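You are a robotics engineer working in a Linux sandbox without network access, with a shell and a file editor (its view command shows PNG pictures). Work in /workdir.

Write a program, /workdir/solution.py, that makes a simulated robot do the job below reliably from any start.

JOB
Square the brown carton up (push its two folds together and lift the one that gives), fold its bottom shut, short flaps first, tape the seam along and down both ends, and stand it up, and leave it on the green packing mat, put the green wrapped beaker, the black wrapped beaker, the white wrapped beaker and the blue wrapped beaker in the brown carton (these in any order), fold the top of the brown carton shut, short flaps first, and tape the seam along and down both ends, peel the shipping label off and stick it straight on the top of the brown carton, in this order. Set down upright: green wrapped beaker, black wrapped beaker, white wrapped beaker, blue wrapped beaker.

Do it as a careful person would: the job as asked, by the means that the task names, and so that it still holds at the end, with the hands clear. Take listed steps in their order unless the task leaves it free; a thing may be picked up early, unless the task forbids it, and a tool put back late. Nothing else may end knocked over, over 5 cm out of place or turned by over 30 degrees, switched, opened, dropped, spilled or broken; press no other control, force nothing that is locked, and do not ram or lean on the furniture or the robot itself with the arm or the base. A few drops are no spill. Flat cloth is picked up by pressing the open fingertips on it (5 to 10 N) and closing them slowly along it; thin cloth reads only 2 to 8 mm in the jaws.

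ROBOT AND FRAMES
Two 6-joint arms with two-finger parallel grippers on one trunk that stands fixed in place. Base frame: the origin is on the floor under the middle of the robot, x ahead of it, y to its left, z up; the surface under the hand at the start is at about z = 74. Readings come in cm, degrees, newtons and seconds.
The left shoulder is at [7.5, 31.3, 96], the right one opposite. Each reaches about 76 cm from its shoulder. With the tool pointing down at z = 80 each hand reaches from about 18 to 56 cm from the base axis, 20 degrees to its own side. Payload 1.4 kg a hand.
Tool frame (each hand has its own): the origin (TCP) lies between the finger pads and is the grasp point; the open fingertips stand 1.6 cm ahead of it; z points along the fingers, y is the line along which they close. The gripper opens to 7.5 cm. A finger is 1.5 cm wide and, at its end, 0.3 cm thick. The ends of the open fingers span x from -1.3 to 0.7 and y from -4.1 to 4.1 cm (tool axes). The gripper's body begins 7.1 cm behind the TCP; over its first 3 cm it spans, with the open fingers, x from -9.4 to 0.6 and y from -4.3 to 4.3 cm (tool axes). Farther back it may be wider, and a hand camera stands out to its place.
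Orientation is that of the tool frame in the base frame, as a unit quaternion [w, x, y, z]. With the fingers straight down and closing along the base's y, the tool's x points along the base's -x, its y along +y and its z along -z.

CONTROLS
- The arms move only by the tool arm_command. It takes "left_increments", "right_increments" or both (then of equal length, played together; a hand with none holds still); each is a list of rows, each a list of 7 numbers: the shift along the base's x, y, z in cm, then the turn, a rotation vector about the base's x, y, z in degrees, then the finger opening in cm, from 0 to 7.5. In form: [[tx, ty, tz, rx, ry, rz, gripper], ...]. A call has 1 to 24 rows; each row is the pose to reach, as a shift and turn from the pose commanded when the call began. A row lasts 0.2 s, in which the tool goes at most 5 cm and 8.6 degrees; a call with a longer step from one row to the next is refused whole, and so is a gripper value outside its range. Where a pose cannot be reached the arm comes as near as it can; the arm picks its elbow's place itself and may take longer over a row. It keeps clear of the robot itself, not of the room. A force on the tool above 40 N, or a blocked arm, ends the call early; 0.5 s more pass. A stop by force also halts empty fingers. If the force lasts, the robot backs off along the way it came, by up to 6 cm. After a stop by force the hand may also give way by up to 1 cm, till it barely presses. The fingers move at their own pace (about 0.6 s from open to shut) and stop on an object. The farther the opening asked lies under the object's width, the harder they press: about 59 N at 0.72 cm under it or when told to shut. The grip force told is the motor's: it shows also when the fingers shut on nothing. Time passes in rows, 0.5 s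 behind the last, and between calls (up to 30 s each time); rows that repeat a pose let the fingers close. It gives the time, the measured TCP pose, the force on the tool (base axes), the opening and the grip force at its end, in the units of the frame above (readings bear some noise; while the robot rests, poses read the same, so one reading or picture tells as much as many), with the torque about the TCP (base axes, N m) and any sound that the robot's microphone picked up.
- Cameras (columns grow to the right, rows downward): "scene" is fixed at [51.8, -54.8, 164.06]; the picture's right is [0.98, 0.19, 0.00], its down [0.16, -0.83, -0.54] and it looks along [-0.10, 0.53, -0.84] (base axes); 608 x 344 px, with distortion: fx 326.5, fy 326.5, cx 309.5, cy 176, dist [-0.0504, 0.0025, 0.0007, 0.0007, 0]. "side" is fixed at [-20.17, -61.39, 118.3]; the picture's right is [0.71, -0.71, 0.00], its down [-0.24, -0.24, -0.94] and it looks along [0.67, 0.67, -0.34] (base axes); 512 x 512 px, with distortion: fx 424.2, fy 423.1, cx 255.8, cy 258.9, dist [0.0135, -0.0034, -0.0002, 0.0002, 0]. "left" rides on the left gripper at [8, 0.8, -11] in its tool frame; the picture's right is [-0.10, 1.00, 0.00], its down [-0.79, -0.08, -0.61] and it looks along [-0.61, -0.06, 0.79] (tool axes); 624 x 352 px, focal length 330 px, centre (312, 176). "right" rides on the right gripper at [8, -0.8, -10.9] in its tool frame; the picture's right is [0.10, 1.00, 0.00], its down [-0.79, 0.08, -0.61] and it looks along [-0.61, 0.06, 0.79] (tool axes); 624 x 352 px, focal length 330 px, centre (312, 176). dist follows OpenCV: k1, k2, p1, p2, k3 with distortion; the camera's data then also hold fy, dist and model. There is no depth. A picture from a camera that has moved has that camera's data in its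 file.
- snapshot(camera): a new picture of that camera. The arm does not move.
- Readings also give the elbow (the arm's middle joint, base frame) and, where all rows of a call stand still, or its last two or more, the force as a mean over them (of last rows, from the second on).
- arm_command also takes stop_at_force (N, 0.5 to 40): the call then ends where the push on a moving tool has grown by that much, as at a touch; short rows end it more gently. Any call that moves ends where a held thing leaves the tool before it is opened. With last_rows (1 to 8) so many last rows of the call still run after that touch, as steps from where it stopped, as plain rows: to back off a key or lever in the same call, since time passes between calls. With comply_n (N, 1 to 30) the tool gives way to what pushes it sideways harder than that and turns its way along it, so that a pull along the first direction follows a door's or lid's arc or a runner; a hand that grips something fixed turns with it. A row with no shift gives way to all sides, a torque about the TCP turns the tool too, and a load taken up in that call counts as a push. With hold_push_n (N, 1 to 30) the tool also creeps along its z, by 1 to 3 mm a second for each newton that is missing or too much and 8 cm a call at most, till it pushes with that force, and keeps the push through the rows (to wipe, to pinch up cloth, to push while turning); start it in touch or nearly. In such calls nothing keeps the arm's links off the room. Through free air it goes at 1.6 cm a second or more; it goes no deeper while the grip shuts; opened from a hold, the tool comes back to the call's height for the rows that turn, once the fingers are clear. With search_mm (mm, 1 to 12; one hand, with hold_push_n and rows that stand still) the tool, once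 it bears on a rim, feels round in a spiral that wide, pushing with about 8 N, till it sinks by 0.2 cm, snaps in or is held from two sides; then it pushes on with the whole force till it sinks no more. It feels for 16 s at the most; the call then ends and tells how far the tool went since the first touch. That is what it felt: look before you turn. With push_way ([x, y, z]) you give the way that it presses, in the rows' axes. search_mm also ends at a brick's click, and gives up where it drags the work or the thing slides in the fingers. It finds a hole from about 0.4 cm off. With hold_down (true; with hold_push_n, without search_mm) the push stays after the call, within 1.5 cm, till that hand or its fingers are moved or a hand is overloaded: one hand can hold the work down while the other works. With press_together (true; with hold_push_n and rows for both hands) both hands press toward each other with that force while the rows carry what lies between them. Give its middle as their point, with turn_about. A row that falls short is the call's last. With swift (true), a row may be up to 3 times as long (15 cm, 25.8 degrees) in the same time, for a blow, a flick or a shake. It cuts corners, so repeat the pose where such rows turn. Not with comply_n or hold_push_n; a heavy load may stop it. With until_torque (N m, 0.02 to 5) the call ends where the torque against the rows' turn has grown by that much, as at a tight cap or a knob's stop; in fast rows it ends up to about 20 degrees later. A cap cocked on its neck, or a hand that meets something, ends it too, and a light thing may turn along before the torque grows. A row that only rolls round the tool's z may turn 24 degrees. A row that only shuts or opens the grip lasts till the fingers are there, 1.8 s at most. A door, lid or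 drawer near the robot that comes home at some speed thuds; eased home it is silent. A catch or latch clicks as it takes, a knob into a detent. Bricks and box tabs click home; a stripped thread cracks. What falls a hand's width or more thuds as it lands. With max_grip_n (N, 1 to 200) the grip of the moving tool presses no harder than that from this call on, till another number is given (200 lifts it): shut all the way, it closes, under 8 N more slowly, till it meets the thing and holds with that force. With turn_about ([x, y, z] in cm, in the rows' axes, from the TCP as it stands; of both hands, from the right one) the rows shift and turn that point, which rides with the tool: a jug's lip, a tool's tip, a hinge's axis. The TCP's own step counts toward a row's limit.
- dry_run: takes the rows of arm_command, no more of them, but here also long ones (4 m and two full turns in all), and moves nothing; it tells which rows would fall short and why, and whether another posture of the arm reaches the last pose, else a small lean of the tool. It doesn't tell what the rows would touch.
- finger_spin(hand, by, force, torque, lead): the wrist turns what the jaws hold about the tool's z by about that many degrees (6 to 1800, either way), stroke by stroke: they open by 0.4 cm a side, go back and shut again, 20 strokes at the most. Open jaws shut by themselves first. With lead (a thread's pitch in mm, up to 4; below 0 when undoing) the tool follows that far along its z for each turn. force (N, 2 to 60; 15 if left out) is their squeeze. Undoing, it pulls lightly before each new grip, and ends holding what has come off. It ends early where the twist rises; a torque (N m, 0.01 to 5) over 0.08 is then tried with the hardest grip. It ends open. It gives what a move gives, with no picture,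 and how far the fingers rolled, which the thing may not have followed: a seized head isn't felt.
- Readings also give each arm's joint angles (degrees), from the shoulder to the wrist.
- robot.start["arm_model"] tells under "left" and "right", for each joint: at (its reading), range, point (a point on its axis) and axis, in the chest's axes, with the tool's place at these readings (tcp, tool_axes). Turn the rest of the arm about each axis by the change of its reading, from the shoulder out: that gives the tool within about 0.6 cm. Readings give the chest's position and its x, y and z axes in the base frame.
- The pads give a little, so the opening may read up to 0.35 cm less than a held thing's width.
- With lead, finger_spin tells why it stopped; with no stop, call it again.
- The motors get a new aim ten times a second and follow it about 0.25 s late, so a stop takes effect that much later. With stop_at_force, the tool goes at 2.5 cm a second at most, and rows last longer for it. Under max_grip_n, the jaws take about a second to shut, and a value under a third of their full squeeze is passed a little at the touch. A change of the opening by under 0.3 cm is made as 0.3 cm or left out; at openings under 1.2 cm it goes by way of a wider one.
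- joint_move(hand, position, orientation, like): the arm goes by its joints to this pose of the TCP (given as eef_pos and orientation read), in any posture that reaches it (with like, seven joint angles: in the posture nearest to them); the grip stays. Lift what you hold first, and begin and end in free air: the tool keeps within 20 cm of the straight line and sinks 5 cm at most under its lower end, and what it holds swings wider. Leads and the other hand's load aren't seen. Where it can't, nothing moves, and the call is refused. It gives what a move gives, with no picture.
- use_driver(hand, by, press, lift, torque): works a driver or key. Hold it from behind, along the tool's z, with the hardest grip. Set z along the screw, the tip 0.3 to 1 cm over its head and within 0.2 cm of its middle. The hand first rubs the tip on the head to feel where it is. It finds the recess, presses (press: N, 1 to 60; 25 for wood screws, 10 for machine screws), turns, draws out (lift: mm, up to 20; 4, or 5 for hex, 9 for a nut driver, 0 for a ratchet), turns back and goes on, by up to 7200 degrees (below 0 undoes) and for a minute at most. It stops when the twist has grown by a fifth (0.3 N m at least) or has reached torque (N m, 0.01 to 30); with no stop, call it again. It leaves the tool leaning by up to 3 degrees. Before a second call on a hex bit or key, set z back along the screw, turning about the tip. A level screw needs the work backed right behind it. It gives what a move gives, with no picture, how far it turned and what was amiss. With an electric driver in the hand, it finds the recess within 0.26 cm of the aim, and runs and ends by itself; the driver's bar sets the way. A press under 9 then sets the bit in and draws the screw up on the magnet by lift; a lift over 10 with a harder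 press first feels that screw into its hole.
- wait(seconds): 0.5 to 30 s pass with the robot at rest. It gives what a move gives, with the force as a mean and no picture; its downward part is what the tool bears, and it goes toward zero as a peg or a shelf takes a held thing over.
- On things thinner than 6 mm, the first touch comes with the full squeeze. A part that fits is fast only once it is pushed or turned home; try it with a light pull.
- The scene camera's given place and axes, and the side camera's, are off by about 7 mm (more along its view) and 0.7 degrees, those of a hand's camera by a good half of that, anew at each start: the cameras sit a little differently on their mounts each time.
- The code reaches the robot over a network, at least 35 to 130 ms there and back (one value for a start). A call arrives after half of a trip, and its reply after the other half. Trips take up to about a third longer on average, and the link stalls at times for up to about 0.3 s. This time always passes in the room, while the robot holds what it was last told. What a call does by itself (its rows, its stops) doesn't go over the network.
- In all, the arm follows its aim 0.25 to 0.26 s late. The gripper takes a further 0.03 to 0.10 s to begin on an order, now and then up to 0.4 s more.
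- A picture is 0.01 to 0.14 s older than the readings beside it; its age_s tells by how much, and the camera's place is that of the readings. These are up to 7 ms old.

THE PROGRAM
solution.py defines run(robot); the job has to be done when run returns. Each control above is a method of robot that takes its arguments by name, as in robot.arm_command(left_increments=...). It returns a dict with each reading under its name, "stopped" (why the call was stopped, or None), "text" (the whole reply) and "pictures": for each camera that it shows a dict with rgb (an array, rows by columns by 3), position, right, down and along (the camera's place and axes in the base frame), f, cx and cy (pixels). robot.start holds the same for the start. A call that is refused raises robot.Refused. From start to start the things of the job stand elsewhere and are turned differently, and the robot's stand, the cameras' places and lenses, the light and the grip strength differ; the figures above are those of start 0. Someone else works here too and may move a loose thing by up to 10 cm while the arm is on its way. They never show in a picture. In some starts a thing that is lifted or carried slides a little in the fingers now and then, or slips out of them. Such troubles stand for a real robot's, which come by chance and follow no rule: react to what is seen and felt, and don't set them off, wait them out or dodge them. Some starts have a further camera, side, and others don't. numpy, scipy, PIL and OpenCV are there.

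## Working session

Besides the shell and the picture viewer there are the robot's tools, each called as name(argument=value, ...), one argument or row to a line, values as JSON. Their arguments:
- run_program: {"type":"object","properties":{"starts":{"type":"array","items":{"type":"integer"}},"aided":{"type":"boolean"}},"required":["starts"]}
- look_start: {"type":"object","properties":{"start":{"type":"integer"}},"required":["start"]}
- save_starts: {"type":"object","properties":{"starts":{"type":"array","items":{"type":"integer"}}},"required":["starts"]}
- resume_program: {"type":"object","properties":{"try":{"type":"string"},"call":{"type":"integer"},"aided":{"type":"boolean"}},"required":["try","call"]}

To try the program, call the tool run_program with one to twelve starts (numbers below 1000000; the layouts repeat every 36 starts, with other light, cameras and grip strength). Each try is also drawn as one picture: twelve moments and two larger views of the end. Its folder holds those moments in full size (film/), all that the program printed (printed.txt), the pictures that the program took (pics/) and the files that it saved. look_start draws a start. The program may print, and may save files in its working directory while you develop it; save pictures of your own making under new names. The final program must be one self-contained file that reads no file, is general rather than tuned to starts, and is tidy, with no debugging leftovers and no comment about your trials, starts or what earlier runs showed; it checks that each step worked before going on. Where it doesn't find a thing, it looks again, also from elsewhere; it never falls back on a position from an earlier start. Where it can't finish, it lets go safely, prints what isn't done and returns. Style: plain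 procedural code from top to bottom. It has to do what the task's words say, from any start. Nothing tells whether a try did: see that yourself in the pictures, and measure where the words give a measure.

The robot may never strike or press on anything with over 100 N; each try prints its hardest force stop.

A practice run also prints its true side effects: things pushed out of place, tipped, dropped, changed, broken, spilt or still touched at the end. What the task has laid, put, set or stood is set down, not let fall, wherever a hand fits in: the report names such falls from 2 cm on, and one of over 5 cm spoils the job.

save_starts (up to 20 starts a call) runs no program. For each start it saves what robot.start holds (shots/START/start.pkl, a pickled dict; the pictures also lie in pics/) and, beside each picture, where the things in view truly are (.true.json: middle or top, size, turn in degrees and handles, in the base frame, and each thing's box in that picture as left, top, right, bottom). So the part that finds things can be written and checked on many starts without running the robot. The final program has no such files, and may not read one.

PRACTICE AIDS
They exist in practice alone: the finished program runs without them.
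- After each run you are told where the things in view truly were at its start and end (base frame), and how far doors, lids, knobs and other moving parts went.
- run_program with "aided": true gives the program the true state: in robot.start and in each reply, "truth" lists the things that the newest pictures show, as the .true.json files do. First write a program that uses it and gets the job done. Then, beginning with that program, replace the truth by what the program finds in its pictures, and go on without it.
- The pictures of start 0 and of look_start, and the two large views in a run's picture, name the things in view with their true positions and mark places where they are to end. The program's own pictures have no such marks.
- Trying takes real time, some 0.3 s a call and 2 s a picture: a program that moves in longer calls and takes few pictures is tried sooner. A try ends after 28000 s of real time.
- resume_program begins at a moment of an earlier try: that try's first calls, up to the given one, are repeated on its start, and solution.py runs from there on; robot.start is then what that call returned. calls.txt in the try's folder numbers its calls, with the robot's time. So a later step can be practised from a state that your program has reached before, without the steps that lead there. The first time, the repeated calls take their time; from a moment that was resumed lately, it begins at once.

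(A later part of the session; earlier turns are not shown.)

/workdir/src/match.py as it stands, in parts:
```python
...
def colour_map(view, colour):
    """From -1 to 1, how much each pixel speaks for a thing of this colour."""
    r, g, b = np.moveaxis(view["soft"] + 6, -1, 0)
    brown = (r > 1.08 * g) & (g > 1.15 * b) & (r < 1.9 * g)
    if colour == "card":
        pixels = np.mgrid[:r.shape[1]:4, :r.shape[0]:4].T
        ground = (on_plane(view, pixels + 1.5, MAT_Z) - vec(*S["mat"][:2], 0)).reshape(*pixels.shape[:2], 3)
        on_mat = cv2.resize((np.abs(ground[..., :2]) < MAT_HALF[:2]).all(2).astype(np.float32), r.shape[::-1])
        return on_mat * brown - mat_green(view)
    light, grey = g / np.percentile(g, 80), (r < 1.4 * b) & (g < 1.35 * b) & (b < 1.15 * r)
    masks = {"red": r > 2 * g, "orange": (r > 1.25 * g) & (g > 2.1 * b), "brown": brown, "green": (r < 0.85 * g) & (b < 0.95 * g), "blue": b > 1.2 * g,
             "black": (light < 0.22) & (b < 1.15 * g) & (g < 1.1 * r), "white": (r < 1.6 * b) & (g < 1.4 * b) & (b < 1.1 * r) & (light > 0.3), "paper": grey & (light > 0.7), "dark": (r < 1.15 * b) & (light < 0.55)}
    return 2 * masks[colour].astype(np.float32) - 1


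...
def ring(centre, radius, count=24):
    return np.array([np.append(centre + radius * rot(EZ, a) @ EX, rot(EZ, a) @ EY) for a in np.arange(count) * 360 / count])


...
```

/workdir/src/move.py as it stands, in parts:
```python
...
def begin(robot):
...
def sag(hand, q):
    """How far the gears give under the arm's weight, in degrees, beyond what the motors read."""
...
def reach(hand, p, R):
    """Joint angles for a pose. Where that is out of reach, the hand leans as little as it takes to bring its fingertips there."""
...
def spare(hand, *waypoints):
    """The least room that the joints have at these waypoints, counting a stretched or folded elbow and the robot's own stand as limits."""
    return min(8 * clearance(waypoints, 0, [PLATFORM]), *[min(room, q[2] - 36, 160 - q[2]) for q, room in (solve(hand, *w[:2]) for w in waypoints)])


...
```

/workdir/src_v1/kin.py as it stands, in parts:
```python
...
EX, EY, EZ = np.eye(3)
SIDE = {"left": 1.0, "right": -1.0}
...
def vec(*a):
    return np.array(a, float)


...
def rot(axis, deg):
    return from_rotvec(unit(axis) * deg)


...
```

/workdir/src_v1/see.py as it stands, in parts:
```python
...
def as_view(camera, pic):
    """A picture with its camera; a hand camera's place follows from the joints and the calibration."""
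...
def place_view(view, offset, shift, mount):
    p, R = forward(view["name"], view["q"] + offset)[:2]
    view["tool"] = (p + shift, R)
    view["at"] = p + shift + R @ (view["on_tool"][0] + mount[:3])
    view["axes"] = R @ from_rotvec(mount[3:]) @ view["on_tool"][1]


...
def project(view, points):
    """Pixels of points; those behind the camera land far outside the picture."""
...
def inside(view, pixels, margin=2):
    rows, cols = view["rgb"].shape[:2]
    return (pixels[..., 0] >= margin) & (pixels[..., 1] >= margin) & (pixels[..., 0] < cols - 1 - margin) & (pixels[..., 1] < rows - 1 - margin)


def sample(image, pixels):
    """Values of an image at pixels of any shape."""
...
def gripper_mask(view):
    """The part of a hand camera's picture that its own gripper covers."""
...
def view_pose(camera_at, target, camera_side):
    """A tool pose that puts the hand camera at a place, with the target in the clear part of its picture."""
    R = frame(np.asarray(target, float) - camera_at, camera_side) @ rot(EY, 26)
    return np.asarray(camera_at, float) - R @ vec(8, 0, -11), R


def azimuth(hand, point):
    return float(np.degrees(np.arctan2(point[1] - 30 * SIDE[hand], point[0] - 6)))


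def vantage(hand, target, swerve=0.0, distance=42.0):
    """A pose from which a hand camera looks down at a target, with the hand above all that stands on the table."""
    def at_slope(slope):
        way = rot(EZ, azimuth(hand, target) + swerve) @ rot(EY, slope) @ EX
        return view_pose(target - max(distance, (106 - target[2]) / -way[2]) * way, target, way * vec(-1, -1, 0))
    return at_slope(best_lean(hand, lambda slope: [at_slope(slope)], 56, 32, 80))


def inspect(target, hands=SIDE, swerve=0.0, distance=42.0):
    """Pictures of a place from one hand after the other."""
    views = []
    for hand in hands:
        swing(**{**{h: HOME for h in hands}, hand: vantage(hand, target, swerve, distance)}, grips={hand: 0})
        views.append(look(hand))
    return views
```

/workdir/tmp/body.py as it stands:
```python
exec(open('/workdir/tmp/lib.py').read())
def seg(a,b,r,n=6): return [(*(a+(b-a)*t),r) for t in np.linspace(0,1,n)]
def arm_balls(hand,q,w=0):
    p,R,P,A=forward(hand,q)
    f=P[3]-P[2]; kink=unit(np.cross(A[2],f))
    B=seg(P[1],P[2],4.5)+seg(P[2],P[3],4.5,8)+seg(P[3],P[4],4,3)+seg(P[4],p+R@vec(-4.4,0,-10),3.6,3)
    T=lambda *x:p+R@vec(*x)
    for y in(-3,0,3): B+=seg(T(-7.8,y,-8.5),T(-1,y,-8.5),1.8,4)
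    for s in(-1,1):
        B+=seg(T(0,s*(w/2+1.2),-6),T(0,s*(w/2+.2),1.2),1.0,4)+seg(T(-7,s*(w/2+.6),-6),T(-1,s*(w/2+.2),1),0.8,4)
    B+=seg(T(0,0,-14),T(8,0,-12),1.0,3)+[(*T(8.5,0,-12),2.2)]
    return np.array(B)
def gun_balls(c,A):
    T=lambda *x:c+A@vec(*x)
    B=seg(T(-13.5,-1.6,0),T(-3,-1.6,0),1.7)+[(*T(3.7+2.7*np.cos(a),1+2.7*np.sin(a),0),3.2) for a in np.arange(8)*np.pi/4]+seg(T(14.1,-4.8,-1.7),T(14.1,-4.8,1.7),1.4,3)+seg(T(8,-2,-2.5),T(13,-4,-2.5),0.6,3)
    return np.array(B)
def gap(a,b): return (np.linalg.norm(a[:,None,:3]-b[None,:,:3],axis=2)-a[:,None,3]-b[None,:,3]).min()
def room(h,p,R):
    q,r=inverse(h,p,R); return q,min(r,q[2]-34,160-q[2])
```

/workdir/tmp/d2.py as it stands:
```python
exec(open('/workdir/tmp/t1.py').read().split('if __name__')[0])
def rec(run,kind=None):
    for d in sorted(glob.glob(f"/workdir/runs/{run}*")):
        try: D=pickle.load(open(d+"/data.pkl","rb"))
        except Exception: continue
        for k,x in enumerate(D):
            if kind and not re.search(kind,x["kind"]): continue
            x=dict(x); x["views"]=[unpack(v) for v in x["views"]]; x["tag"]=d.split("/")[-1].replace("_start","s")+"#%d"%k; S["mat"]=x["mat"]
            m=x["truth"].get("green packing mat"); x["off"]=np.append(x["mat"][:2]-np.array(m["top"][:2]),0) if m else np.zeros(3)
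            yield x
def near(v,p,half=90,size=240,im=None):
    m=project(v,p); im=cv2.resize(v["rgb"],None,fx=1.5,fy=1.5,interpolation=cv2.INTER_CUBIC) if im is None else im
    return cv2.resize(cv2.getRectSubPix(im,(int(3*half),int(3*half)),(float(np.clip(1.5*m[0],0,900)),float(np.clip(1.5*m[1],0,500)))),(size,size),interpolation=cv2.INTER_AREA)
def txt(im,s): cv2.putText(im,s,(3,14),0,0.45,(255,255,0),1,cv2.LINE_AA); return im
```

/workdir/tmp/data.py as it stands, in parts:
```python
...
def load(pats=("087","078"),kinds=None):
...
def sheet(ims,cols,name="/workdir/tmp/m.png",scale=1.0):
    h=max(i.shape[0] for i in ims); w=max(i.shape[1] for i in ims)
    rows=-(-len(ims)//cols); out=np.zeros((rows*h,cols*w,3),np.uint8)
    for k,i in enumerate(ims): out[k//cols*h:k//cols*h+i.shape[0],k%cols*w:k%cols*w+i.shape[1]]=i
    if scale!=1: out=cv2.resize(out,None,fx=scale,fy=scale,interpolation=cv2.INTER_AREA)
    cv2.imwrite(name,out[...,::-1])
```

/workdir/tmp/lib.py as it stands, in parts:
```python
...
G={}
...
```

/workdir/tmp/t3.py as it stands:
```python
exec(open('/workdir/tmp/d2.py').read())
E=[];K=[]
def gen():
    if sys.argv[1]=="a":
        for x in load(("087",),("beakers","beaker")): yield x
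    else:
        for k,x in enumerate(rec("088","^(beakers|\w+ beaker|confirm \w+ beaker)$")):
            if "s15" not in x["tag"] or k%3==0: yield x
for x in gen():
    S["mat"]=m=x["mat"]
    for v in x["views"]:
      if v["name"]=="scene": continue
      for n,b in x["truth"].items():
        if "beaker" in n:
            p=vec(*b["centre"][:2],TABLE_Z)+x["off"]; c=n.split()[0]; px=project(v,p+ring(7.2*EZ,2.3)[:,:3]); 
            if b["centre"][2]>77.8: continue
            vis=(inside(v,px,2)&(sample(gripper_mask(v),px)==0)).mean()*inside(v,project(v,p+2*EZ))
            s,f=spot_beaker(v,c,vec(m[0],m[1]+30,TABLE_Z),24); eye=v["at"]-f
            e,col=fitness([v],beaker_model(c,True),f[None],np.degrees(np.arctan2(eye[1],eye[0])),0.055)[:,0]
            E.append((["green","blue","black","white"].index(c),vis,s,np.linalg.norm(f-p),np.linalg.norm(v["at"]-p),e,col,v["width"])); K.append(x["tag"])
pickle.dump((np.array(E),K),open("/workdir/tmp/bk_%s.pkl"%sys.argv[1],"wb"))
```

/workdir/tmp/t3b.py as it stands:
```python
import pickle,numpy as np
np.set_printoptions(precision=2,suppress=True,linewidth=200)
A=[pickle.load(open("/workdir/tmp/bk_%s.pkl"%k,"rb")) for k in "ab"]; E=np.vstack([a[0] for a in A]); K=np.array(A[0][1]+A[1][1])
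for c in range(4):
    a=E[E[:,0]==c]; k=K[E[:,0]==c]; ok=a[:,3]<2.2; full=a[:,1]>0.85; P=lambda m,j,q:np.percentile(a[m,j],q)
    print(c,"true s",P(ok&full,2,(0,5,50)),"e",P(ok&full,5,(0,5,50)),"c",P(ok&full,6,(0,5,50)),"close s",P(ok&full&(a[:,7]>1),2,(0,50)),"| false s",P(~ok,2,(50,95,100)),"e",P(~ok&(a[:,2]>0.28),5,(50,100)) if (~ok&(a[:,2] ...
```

View /workdir/tmp/m.png

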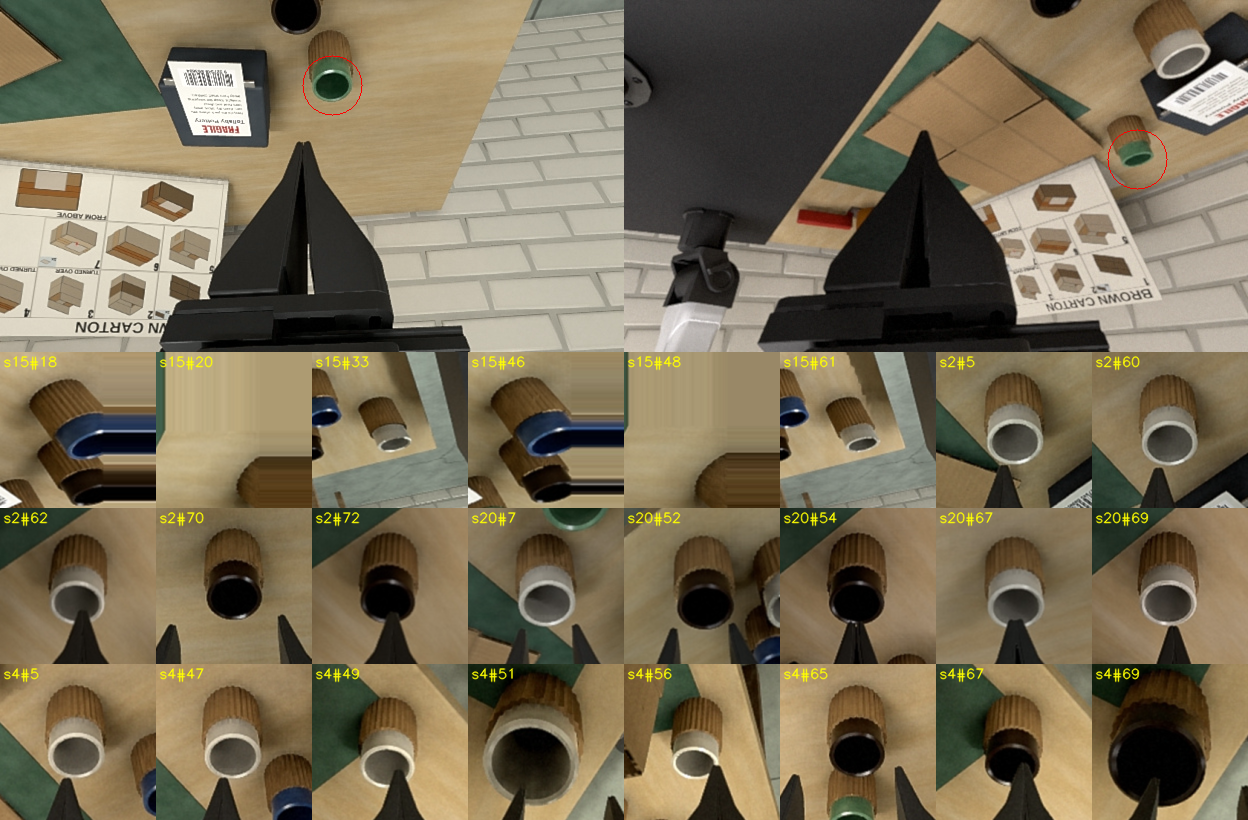

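```bash
cd /workdir && python3 - <<'E'
import re
s=open('src/match.py').read()
old=s[s.index('    masks = {"red"'):s.index('    return 2 * masks[colour]')]
new='''    masks = {"red": r > 2 * g, "orange": (r > 1.25 * g) & (g > 2.1 * b), "brown": brown, "paper": grey & (light > 0.7), "dark": (r < 1.15 * b) & (light < 0.55),
             "green": (r < 0.85 * g) & (b < 0.95 * g), "blue": b > 1.2 * g, "black": (light < 0.33) & (b < 1.15 * g) & (g < 1.1 * r),
             "white": (r < 1.6 * b) & (g < 1.4 * b) & (b < 1.1 * r) & (r > 0.95 * g) & (light > 0.36)}
'''
s=s.replace(old,new)
open('src/match.py','w').write(s)
E
sed -i 's/rec("088","^(beakers/rec("088",r"^(beakers/' tmp/t3.py
python3 tmp/t3.py a & python3 tmp/t3.py b; wait; python3 tmp/t3b.py
```

```text
0 true s [0.28 0.38 0.58] e [0.17 0.19 0.31] c [0.17 0.49 0.85] close s [0.37 0.47] | false s [0.26 0.32 0.43] e [0.05 0.41] missed [np.str_('088s29#4'), np.str_('088s4#59')] of 86 worst ['088s29#4' '088s4#55']
1 true s [0.35 0.41 0.6 ] e [0.16 0.22 0.33] c [0.32 0.56 0.88] close s [0.35 0.56] | false s [0.22 0.32 0.35] e [0.39 0.42] missed [np.str_('088s15#36'), np.str_('088s26#2'), np.str_('088s29#2'), np.str_('088s29#8')] of 99 worst ['088s2#48' '088s2#55']
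2 true s [0.09 0.3  0.57] e [0.12 0.16 0.32] c [-0.37  0.22  0.8 ] close s [0.38 0.57] | false s [0.27 0.38 0.42] e [0.06 0.4 ] missed [np.str_('088s29#1'), np.str_('088s29#2'), np.str_('088s29#10')] of 62 worst ['088s6#48' '088s4#50']
3 true s [0.31 0.41 0.65] e [0.16 0.18 0.36] c [0.27 0.63 1.  ] close s [0.37 0.57] | false s [0.31 0.4  0.42] e [0.07 0.16] missed [] of 95 worst ['088s15#10' '088s15#72']
```

```bash
cd /workdir && cat > tmp/t3c.py <<'E'
import pickle,numpy as np
np.set_printoptions(precision=2,suppress=True,linewidth=200)
A=[pickle.load(open("/workdir/tmp/bk_%s.pkl"%k,"rb")) for k in "ab"]; E=np.vstack([a[0] for a in A]); K=np.array(A[0][1]+A[1][1])
for name,f in (("geo",lambda e,c:np.sqrt(np.maximum(e,0)*np.maximum(c,0))),("min",lambda e,c:np.minimum(2*e,0.7*c)),("min2",lambda e,c:np.minimum(2*e,c))):
  print(name)
  for c in range(4):
    a=E[E[:,0]==c]; k=K[E[:,0]==c]; ok=a[:,3]<2.2; full=a[:,1]>0.85; s=f(a[:,5],a[:,6])
    o=np.argsort(-s*~ok)[:3]
    print(" ",c,"true",np.percentile(s[ok&full],(0,5,15,50)),"close",np.percentile(s[ok&full&(a[:,7]>1)],(0,50)),"false",[(str(k[i]),round(s[i],2),round(a[i,3],1)) for i in o])
E
python3 tmp/t3c.py | sed 's/np.float64//g'
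```

```text
geo
  0 true [0.2  0.34 0.38 0.52] close [0.33 0.42] false [('088s29#4', (0.39), (2.4)), ('088s4#55', (0.24), (30.6)), ('087s33#22', (0.24), (27.3))]
  1 true [0.3  0.35 0.45 0.53] close [0.33 0.5 ] false [('088s2#53', (0.18), (11.8)), ('088s2#58', (0.16), (12.0)), ('087s6#28', (0.12), (3.4))]
  2 true [0.   0.23 0.38 0.52] close [0.33 0.51] false [('088s6#71', (0.34), (38.0)), ('088s4#50', (0.34), (24.0)), ('087s6#24', (0.34), (38.4))]
  3 true [0.25 0.37 0.45 0.59] close [0.33 0.52] false [('088s15#10', (0.35), (35.3)), ('088s15#72', (0.34), (35.5)), ('087s1#26', (0.33), (25.1))]
min
  0 true [0.12 0.33 0.39 0.57] close [0.32 0.43] false [('088s29#4', (0.46), (2.4)), ('088s29#11', (0.18), (3.1)), ('087s33#22', (0.15), (27.3))]
  1 true [0.22 0.34 0.48 0.6 ] close [0.32 0.56] false [('087s6#28', (0.14), (3.4)), ('088s2#53', (0.12), (11.8)), ('088s2#58', (0.1), (12.0))]
  2 true [-0.26  0.15  0.37  0.56] close [0.23 0.53] false [('088s4#51', (0.25), (31.9)), ('088s6#71', (0.23), (38.0)), ('088s4#50', (0.23), (24.0))]
  3 true [0.19 0.34 0.46 0.7 ] close [0.32 0.54] false [('087s2#1', (0.27), (4.5)), ('088s15#10', (0.25), (35.3)), ('088s15#72', (0.24), (35.5))]
min2
  0 true [0.17 0.37 0.43 0.6 ] close [0.33 0.5 ] false [('088s29#4', (0.46), (2.4)), ('088s29#11', (0.18), (3.1)), ('087s33#22', (0.15), (27.3))]
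  1 true [0.32 0.38 0.55 0.66] close [0.33 0.61] false [('088s2#53', (0.17), (11.8)), ('088s2#58', (0.15), (12.0)), ('087s6#28', (0.14), (3.4))]
  2 true [-0.37  0.22  0.38  0.64] close [0.23 0.66] false [('088s4#51', (0.25), (31.9)), ('088s6#71', (0.23), (38.0)), ('088s4#50', (0.23), (24.0))]
  3 true [0.27 0.34 0.48 0.71] close [0.32 0.54] false [('087s2#1', (0.33), (4.5)), ('087s20#4', (0.27), (31.3)), ('088s15#10', (0.25), (35.3))]
```

```bash
cd /workdir && python3 - <<'E'
s=open('src/see.py').read()
old=s[s.index('def vantage('):s.index('def inspect(')]
new='''def vantage(hand, target, swerve=0.0, distance=42.0):
    """A pose from which a hand camera looks down at a target, clear of the robot and above all that stands on the table."""
    def option(slope, turn):
        way = rot(EZ, azimuth(hand, target) + swerve + turn) @ rot(EY, slope) @ EX
        eye = target - max(distance, (106 - target[2]) / -way[2]) * way
        tool = view_pose(eye, target, way * vec(-1, -1, 0))
        return min(spare(hand, tool), 12) - abs(slope - 56) / 8 - abs(turn) / 12 - max(16 - eye[0], 0), tool
    return max((option(slope, turn) for slope in range(32, 89, 4) for turn in range(-90, 91, 15)), key=lambda o: o[0])[1]


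'''
s=s.replace(old,new); open('src/see.py','w').write(s)
E
cat tmp/data.py | head -40; python3 -c "
import pickle;L=pickle.load(open('/workdir/tmp/layouts.pkl','rb'));print(type(L),len(L));k=list(L)[0];print(k if not isinstance(L,dict) else (k,L[k]))" | cut -c1-900; cat fake.py
```

```text
exec(open('/workdir/tmp/lib.py').read())
import pickle,glob
def unpack(d):
    v=dict(d); v["rgb"]=cv2.imdecode(v.pop("png"),1); v["soft"]=cv2.GaussianBlur(v["rgb"].astype(np.float32),(0,0),0.8); return v
def load(pats=("087","078"),kinds=None):
    for p in pats:
        for d in sorted(glob.glob(f"/workdir/runs/{p}*")):
            try: D=pickle.load(open(d+"/data.pkl","rb"))
            except Exception as e: continue
            for k,x in enumerate(D):
                if kinds and x["kind"] not in kinds: continue
                x=dict(x); x["views"]=[unpack(v) for v in x["views"]]; x["tag"]=d.split("/")[-1].replace("_start","s")+"#%d"%k
                m=x["truth"].get("green packing mat")
                x["off"]=np.append(x["mat"][:2]-np.array(m["top"][:2]),0) if m else np.zeros(3)
                yield x
def sheet(ims,cols,name="/workdir/tmp/m.png",scale=1.0):
    h=max(i.shape[0] for i in ims); w=max(i.shape[1] for i in ims)
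    rows=-(-len(ims)//cols); out=np.zeros((rows*h,cols*w,3),np.uint8)
    for k,i in enumerate(ims): out[k//cols*h:k//cols*h+i.shape[0],k%cols*w:k%cols*w+i.shape[1]]=i
    if scale!=1: out=cv2.resize(out,None,fx=scale,fy=scale,interpolation=cv2.INTER_AREA)
    cv2.imwrite(name,out[...,::-1])
<class 'list'> 36
{'brown carton': {'name': 'brown carton', 'centre': [45.6, -10.3, 74.4], 'size': [22.0, 10.1, 0.4], 'yaw': -103.0, 'tilt': 0, 'foot_top_z': [74.2, 74.5], 'box': [64, 216, 94, 259]}, 'green packing mat': {'name': 'green packing mat', 'top': [42.5, -15.0, 74.2], 'size': [42.0, 29.0], 'yaw': -90.0}, 'green wrapped beaker': {'name': 'green wrapped beaker', 'centre': [32.6, 9.9, 77.6], 'size': [5.3, 5.3, 7.2], 'yaw': 178.0, 'tilt': 0, 'foot_top_z': [74.0, 81.2], 'box': [7, 135, 89, 200]}, 'brown carton inside': {'name': 'brown carton inside', 'top': [41.3, -9.3, 82.0], 'size': [20.8, 13.8], 'yaw': -103.0}, 'black wrapped beaker': {'name': 'black wrapped beaker', 'centre': [27.8, 25.4, 77.6], 'size': [5.3, 5.3, 7.2], 'yaw': -72.0, 'tilt': 0, 'foot_top_z': [74.0, 81.2], 'box': [93, 75, 173, 147]}, 'white wrapped beaker': {'name': 'white wrapped beaker', 'centre': [36.7, 29.8, 77.6], 'size': [5.
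# runs solution.py against a robot that just follows the rows (checks reach and crashes only); args = layouts (no state needed)
import sys,pickle,glob,os,numpy as np,base64,zlib
os.chdir('/workdir/tmp')
shot=pickle.load(open('/workdir/shots/1/start.pkl','rb')); L=pickle.load(open('/workdir/tmp/layouts.pkl','rb'))
code=compile(open('/workdir/solution.py').read(),'solution.py','exec')
B={};exec(open('/workdir/tmp/body.py').read(),B)
def audit(G,q,w,tag,low):
    b={h:B['arm_balls'](h,q[h],w[h]) for h in q}
    def note(k,v): low[k]=min(low.get(k,99),round(float(v),1))
    note('arms '+tag,B['gap'](b['left'],b['right']))
    for h in b:
        x=b[h][14:]; note('plat '+tag+' '+h[0],(np.hypot(np.maximum(x[:,0]-13,0),np.maximum(x[:,2]-92,0))-x[:,3]).min())
        if 'bring_beaker' not in tag and 'seat_b' not in tag and 'beakers' in G['S']:
            for c in G['S']['beakers'].values(): note('beak '+tag+' '+h[0],(np.hypot(np.maximum(np.hypot(*(x[:,:2]-c[:2]).T)-2.65,0),np.maximum(x[:,2]-81.2,0))-x[:,3]).min())
        if 'label' in G['S'] and 'peel' not in tag:
            c,a=G['S']['label']; d=(x[:,:3]-c)@G['rot'](G['EZ'],a)-[2.6,0,0]
            note('feed '+tag+' '+h[0],(np.linalg.norm(np.maximum(np.column_stack([abs(d[:,0])-6,abs(d[:,1])-6,d[:,2]]),0),axis=1)-x[:,3]).min())
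for lay in [int(a) for a in sys.argv[1:]] or [None]:
    G={};exec(code,G);LOW={};AUDIT=os.environ.get('AUDIT')
    S0=pickle.loads(zlib.decompress(base64.b64decode(G['STATE']))) if G['STATE'] else {'now':shot,'sent':{h:np.delete(np.array(shot[h+'_joint angles'],float),2) for h in G['SIDE']}}
    class Fake:
        Refused=Exception
        def __init__(s):
            s.now=dict(S0['now']);s.now['text']='time';s.now['pictures']=shot['pictures'];s.now['stopped']=None
            s.q={h:S0['sent'][h].copy() for h in G['SIDE']};s.start=dict(s.now);s.n=0
        def arm_command(s,**kw):
            s.n+=1; Q={h:[] for h in G['SIDE']}
            for h in G['SIDE']:
                rows=kw.get(h+'_increments')
                if not rows: continue
                p0,R0=G['forward'](h,s.q[h])[:2];low=(99,0)
                for r in rows:
                    p=p0+r[:3];R=G['from_rotvec'](r[3:6])@R0
                    q,room=G['inverse'](h,p,R);low=min(low,(room,q),key=lambda x:x[0]);Q[h].append(q)
                s.q[h]=q
                if low[0]<0.5: print('   LOW ROOM',where(),h,round(low[0]),low[1].round())
                s.now=dict(s.now);s.now[h+'_joint angles']=list(np.insert(s.q[h],2,0));s.now[h+'_eef_pos']=list(p);s.now[h+'_orientation']=G['to_quat'](R);s.now[h+'_width']=r[6]
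            if AUDIT:
                for k in range(0,max(map(len,Q.values())),2): audit(G,{h:Q[h][-1-k] if Q[h] else s.q[h] for h in Q},{h:s.now[h+'_width'] for h in Q},where(),LOW)
            return s.now
        def snapshot(s,camera): return s.now
        def wait(s,seconds): return s.now
    def where():
        import traceback; return '/'.join(f.name for f in traceback.extract_stack() if f.filename=='solution.py' and f.name not in('run','call','play','follow','go','together','swing','reach','rch','send','attempt','set_grip'))
    _r=G['reach']; bad={}
    def rch(h,p,R):
        q=_r(h,p,R); e=np.linalg.norm(G['rotvec'](G['true_pose'](h,q)[1]@R.T))
        if e>5: k=where()+' '+h[0]; bad[k]=max(bad.get(k,0),round(e))
        return q
    G['reach']=rch
    G['rp']=G['st']=G['rep']=G['quiet']=G['save']=G['dump']=lambda *a,**k:None
    G['FAKET']=L[1 if lay is None else lay]
    if lay is not None:
        G['survey']=lambda:G['S'].update(mat=np.array([*L[lay]['green packing mat']['top'][:2],0.]))
        G['print']=lambda *a,**k:print(*a,**k) if 'FAILED' in str(a[:1]) else None
    G['FAKE']=True;f=Fake();G['run'](f);print(lay,G['S']['mat'][:2],f.n,'calls; leant:',{k.replace('stage_',''):v for k,v in bad.items()})
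    if AUDIT: print('   ',{k.replace('stage_',''):v for k,v in LOW.items() if v<float(AUDIT)})
```

```bash
cd /workdir && cat tmp/lib.py | head -20; cat > tmp/t5.py <<'E'
exec(open('/workdir/tmp/d2.py').read())
L=pickle.load(open('/workdir/tmp/layouts.pkl','rb'))
shot=pickle.load(open('/workdir/shots/1/start.pkl','rb'))
class R_: start=shot
begin(R_)
tv={h:as_view(h,shot["pictures"][h]) for h in SIDE}
def fview(h,target,sw=0,d=44):
    p,R=vantage(h,target,sw,d); q=reach(h,p,R); v={k:tv[h][k] for k in ("name","rgb","f","mid","dist","on_tool")}; v["q"]=q+sag(h,q); v["width"]=0
    place_view(v,np.zeros(6),np.zeros(3),np.zeros(6)); return v
def good(v,P):
    ok=np.ones(len(P),bool); m=gripper_mask(v)
    for d in list(ring(7.2*EZ,2.6,6)[:,:3])+list(ring(0*EZ,2.6,4)[:,:3]):
        px=project(v,P+d); ok&=inside(v,px,4)&(sample(m,px)==0)
    e=v["at"]-P-7*EZ; dist=np.linalg.norm(e,axis=1)
    return ok&(dist<60)&(e[:,2]/dist>0.55)
B=np.array([[*t["centre"][:2],74] for l in L for n,t in l.items() if "beaker" in n]); M=np.array([l["green packing mat"]["top"][:2] for l in L for n in l if "beaker" in n])
print(len(B),B.min(0),B.max(0),(B[:,:2]-M).min(0),(B[:,:2]-M).max(0))
P=np.array([(x,y,74) for x in range(20,73,2) for y in range(-8,47,2)],float)
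C=[(x,y) for x in range(26,66,4) for y in range(0,44,4)]
V={c:fview("left",vec(*c,79)) for c in C}; G={c:good(V[c],P) for c in C}; GB={c:good(V[c],B) for c in C}
cov=np.zeros(len(P)); cb=np.zeros(len(B))
for k in range(10):
    c=max(C,key=lambda c:(G[c]*0.15**cov).sum()+6*(GB[c]*0.15**cb).sum()); cov+=G[c]; cb+=GB[c]; C.remove(c)
    print(c,V[c]["at"].round(),"grid",(cov>0).mean().round(2),(cov>1).mean().round(2),"real",(cb>0).mean().round(2),(cb>1).mean().round(2))
print(B[cb<2],P[cov<1])
E
python3 tmp/t5.py
```

```text
import sys
G={}
src=''.join(open(f'/workdir/src/{m}.py').read() for m in open('/workdir/src/ORDER').read().split())
exec(src,G)
globals().update({k:v for k,v in G.items() if not k.startswith('__')})
import pickle
def tri(obs):
    A=np.zeros((3,3));b=np.zeros(3)
    for v,px in obs:
        d=unit(local_rays(v,px)[0]@v['axes'].T);M=np.eye(3)-np.outer(d,d);A+=M;b+=M@v['at']
    p=np.linalg.solve(A,b)
    return p,[np.round(project(v,p)-px,1) for v,px in obs]
144 [22.4 -2.9 74. ] [69.8 40.9 74. ] [-18.6  10.5] [23.8 51.7]
(34, 32) [ 15.  13. 114.] grid 0.34 0.0 real 0.58 0.0
(38, 28) [ 16.  44. 114.] grid 0.68 0.05 real 0.96 0.14
(54, 16) [ 26.  25. 112.] grid 0.84 0.22 real 0.97 0.32
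(42, 20) [ 17.  36. 112.] grid 0.87 0.45 real 0.99 0.69
(62, 20) [ 33.  26. 112.] grid 0.93 0.6 real 1.0 0.73
(30, 32) [ 16.  10. 114.] grid 0.95 0.7 real 1.0 0.88
(34, 28) [ 16.  48. 114.] grid 0.95 0.79 real 1.0 0.97
(54, 0) [ 29.  16. 112.] grid 0.98 0.85 real 1.0 0.97
(42, 28) [ 13.  30. 112.] grid 0.98 0.88 real 1.0 0.99
(62, 28) [ 33.  30. 112.] grid 0.98 0.92 real 1.0 0.99
[[69.8 -2.9 74. ]] [[20. -8. 74.]
 [34. -8. 74.]
 [66. -8. 74.]
 [68. -8. 74.]
 [68. -6. 74.]
 [70. -8. 74.]
 [70. -6. 74.]
 [70. -4. 74.]
 [72. -8. 74.]
 [72. -6. 74.]
 [72. -4. 74.]
 [72. -2. 74.]]
```

```bash
cd /workdir && cat exp/dev.py | head -70; grep -h -o -i ".\{30\}\brip\b.\{30\}" runs/088_start2/calls.txt | head -3; grep -n "rip\b" runs/088_start9/printed.txt runs/088_start2/printed.txt | cut -c1-220 | head -12
```

```text
# ---- dev helpers
import pickle, base64, zlib
class Counter:
    def __init__(self, robot, n): self.r = robot; self.n = n; self.start = robot.start; self.Refused = robot.Refused; self.truth = robot.start.get("truth", []); self.log = []
    def __getattr__(self, name):
        f = getattr(self.r, name)
        def call(**kw):
            out = f(**kw); self.n += 1
            if "truth" in out: self.truth = out["truth"]
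            if name in ("arm_command","wait") and not out.get("stopped") and "left_ft_torque" in out:
                self.log.append({h:(S["sent"][h].copy(),S["drag"][h].copy(),np.delete(np.array(out[h+"_joint angles"],float),2),np.append(out[h+"_ft_force"],out[h+"_ft_torque"])) for h in SIDE})
            extra = [l for l in out["text"].split("\n") if not l.startswith(("time", "left_", "right_", "chest", "taken", "stops so far", "left joints", "right joints"))]
            if extra and extra[0].startswith("heard") and len(extra)==1: print("#%d:%s"%(self.n,extra[0][7:].replace(", ","").replace("rip","r")),end=" ")
            elif extra: print("   #%d" % self.n, " / ".join(extra).replace("hand out of reach, approached as far as the arm can","SHORT")[:200])
            return out
        return call

def dev_begin(robot):
    if STATE:
        all_=[pickle.loads(zlib.decompress(base64.b64decode(s))) for s in STATES]
        def far(d):
            if len(all_)==1 or FAKE: return 0
            if "left_eef_pos" in robot.start: return sum(np.abs(np.array(d["now"][h+"_eef_pos"])-robot.start[h+"_eef_pos"]).sum() for h in SIDE)
            return min(np.linalg.norm(np.array(d["now"][h+"_eef_pos"])+from_quat(d["now"][h+"_orientation"])@vec(8,0.8*SIDE[h],-11)-p["position"]) if h in SIDE else 0 for h,p in robot.start["pictures"].items())
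        print("state match",[round(float(far(d)),1) for d in all_])
        S.update(min(all_,key=far))
        S["robot"] = Counter(robot, S.pop("calls")); S.setdefault("holding",None); S.setdefault("heard",0)
        if "left_eef_pos" in robot.start: S["now"] = robot.start
        if "sent" not in S:
            S["sent"]=dict(S["aim"]);S["goal"]=dict(S["aim"]);S["push"]={h:np.zeros(6) for h in SIDE};S["drag"]={h:np.zeros(6) for h in SIDE}
        return True
    begin(Counter(robot, 0))
    return False

def save(tag):
    d = {k: v for k, v in S.items() if k not in ("robot","views")}
    d["now"] = {k: v for k, v in S["now"].items() if k != "pictures"}
    d["calls"] = S["robot"].n
    pickle.dump(d, open("state_%s.pkl" % tag, "wb"))
    print("[%s %d]"%(tag, d["calls"]),end=" ")

def truth():
    t = S["robot"].truth
    t = t["things"] if isinstance(t, dict) else t
    return {x["name"].replace("brown carton ", ""): x for x in t}

def gauge():
    M = np.array(truth()["green packing mat"]["top"])[:2]
    d = np.append(M - S["mat"][:2], 0)
    for h in SIDE: S["shift"][h] = S["shift"][h] + d
    S["fixed"] = {k: (a + d, b) for k, (a, b) in S["fixed"].items()}
    S["mat"][:2] = M

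def rep(tag=""):
    T = truth()
    try: c, R, th = true_box(); c = "c%s u%s w%s" % (c.round(1), R[:, 0].round(2), R[:, 2].round(2))
    except Exception: c = "?"
    print("  T", tag, "t=%.0f" % S["now"]["time"], c, " ".join("%s=%.0f" % ("".join(w[0] for w in n.split()[:2]), x["now"]) for n, x in sorted(T.items()) if "now" in x))

def st(tag="", hands=SIDE):
    f = lambda v: "[" + " ".join("%.1f" % x for x in v) + "]"
    print("  S", tag, " | ".join("%s p%s e%s F%s w%.1f" % (h[0], f(pose(h)[0]), f(pose(h)[0] - aim(h)[0]), f(S["now"][h + "_ft_force"]), width(h)) for h in hands))

def shot(*cams):
    for c in cams or ("scene", "side"):
        if c in S["robot"].start["pictures"] or c in ("scene", "left", "right") or S.get("has_side"):
            look(c)
```

```bash
cd /workdir && sed -n 70,140p exp/dev.py; grep -n "heard" -r runs/088_start2/calls.txt | head -3; grep -n "straddle" -A3 runs/088_start9/printed.txt runs/088_start2/printed.txt | cut -c1-330 | head -24
```

```text
def quiet():
    pickle.dump(S["robot"].log,open("log.pkl","wb")); print(" " * 2500)
def heading_of(u): return float(np.degrees(np.arctan2(u[1], u[0]))) + 90
def rw():
    T=truth(); return T["right wall"]["now"] if "right wall" in T else T["left wall"]["now"] if "left wall" in T else 180-T["back wall"]["now"]
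def true_box():
    """centre, [u,v,w] with w toward the bottom flaps, wall angle"""
    T=truth(); th=rw(); a=np.radians(th); d=vec(np.cos(a),np.sin(a),0); n=vec(np.sin(a),-np.cos(a),0)
    mid={"front":-7.5*d-0.175*EY,"back":7.5*d+0.175*EY,"right":11*EX+0.175*n,"left":-11*EX-0.175*n}
    A=[];B=[]
    for k,m in mid.items():
        x=T.get("brown carton" if k=="front" else k+" wall")
        if x: A.append(m);B.append(x["centre"])
        for e,sg in (("bottom",1),("top",-1)):
            x=T.get("%s %s flap"%(k,e))
            if x: A.append(m+sg*EZ*(5.1 if k in("front","back") else 4.7));B.append(x["pivot"])
    A=np.array(A);B=np.array(B,float)
    R=Rot.align_vectors(B-B.mean(0),A-A.mean(0))[0].as_matrix()
    return B.mean(0)-R@A.mean(0),R,th
VIEWS=[]
_look=look
def look(camera):
    v=_look(camera); VIEWS.append((v,S["robot"].n,S["robot"].truth)); return v
def dump():
    keep=("name","f","mid","dist","at","axes","on_tool","q","width","tool")
    pickle.dump({"views":[({k:v[k] for k in keep if k in v},n,t) for v,n,t in VIEWS],"S":{k:v for k,v in S.items() if k not in("robot","now")}},open("views.pkl","wb"))
FAKE=False
def box(c,yaw=-88):
    if FAKE: return vec(*c),rot(EZ,yaw)@EX
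    c,B,th=true_box(); u=unit(B[:,0]*vec(1,1,0)); return c,u*np.sign(-u[1])
def top_of(c0=(43,-6,86.8),h0=18):
    if FAKE: return vec(*c0)+5.1*EZ,h0
    c,u=box(c0); return c+5.1*EZ,heading_of(u)
def flaps(e="b"):
    T=truth(); return " ".join("%s=%.0f"%(n[0],T[n]["now"]) for n in sorted(T) if n.endswith(("bottom flap" if e=="b" else "top flap")))
def rp(tag,e="b",hands=SIDE):
    c,B,th=true_box(); u=unit(B[:,0]*vec(1,1,0)); u*=np.sign(-u[1]); up=B[:,2]*np.sign(B[2,2])
    f = lambda v: "[" + " ".join("%.1f" % x for x in v) + "]"
    print(" ",tag,"c",f(c),"h%.0f tilt%.0f th%.0f"%(heading_of(u),np.degrees(np.arccos(min(1,up[2]))),th),flaps(e),"|"," ".join("%s e%s F%s"%(h[0],f(pose(h)[0]-aim(h)[0]),f(S["now"][h+"_ft_force"])) for h in hands))
def flap_at(name,p):
    """radius and stand-off of a point on a flap"""
    if name not in truth(): return "?"
    x=truth()[name]; piv=np.array(x["pivot"]); d=np.array(x["centre"])-piv
    c,B,th=true_box(); ax=B[:,0] if name.startswith(("front","back")) else B[:,1]
    d=unit(d-ax*(d@ax)); n=np.cross(ax,d); n*=np.sign(n@(piv-c))
    return "r%.1f o%.1f"%((p-piv)@d,(p-piv)@n)
def true_gun(c=(50.5,-42.4,76.9),yaw=5):
    g=None if FAKE else truth().get("red tape gun")
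    if g: c,yaw=g["centre"],g["yaw"]
    return vec(*c),rot(EZ,yaw)
def others():
    for n,x in truth().items():
        if "tape" in n: print("    ",{k:v for k,v in x.items() if k not in("box","size")})
def gun_tools(c0=(41,-8,86.8),h0=15):
    rev=gun_grip(-5.0,20,True)
    top,h=top_of(c0,h0); way=rot(EZ,h)@EY; top=top+0.17*EZ; side=np.cross(way,EZ)
    def w(u,z,a,fu=0,fz=0): return holding(upright_gun(top+u*way+z*EZ,way,a),rev,1,fu*way+fz*EZ)
    def tell(tag,see=True):
        c,A=held_gun(rev); d=c+A@ROLLER-top
        print(tag,"u%.1f s%.1f z%.1f a%.0f"%(d@way,d@side,d[2],np.degrees(np.arctan2(-A[:,0]@way,-A[2,0]))),"F %.1f %.1f %.1f"%tuple(np.array([way,side,EZ])@S["now"]["right_ft_force"]),end=" ")
        if not FAKE:
            if see: look("scene")
            rp("",hands=())
    return top,h,way,w,tell
def watch(hand,cam,tgt,low=84):
    best=None
    for roll in range(-180,180,10):
        p,R=view_pose(cam,tgt,rot(tgt-cam,roll)@EZ); q,room=solve(hand,p,R)
        z=min((p+R@vec(*x))[2] for x in ((0,0,1.6),(-9.4,0,-7),(9,0,-11)))
        sc=min(room,12)+min(z-low,0)*10-np.abs(q-joints(hand)).max()/50
runs/088_start9/printed.txt:13:straddle -0.4
runs/088_start9/printed.txt-14-#236:rr #239:rr #240:rrr #243:r #244:r #246:snap   bottom shut[44.1 -7.8] h49 s0 q0.49 e[-0.7 0.4] dh-1 th88 
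runs/088_start9/printed.txt-15-  tape [0.9 1.0 0.0]
runs/088_start9/printed.txt:16:straddle -0.4
runs/088_start9/printed.txt-17-#305:r #308:r #309:r #312:rrr #313:rrr #316:r #317:r #319:snap   bottom shut[44.2 -8.0] h51 s0 q0.47 e[-0.8 0.4] dh-1 th88 
runs/088_start9/printed.txt-18-  tape [1.0 1.0 0.2]
runs/088_start9/printed.txt:19:straddle -0.4
runs/088_start9/printed.txt-20-#378:r #381:r #382:r #385:rrr #386:rrr #389:r #390:r #392:snap   bottom shut[44.3 -8.1] h51 s0 q0.46 e[-0.8 0.3] dh-1 th88 
runs/088_start9/printed.txt-21-  tape [1.0 1.0 0.1]
runs/088_start9/printed.txt-22-FAILED Failed('the tape does not hold the seam and both ends') [('tape_bottom', 1812), ('seal', 1795)]
--
runs/088_start2/printed.txt:20:straddle -0.4
runs/088_start2/printed.txt-21-#325:r #328:r #329:r #332:rrr #333:rrr #336:r #337:r #339:snap   bottom shut[43.7 -13.6] h50 s0 q0.44 e[-0.3 -0.5] dh-1 th87 
runs/088_start2/printed.txt-22-  tape [1.0 1.0 0.8]
runs/088_start2/printed.txt-23-[s4 360]   bottom shut[43.0 -17.2] h0 s0 q0.47 e[-0.2 -0.7] dh-1 th87 
```

```bash
cd /workdir && cat > tmp/t6.py <<'E'
exec(open('/workdir/tmp/d2.py').read())
ims=[]
for x in rec("088","^tape$"):
    b=x["box"]; top=b["at"]+17.87*EZ
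    ims+= [txt(near(v,top,110,310),x["tag"]) for v in x["views"]]
sheet(ims[:20],4)
E
python3 tmp/t6.py
```

```text
(no output)
```

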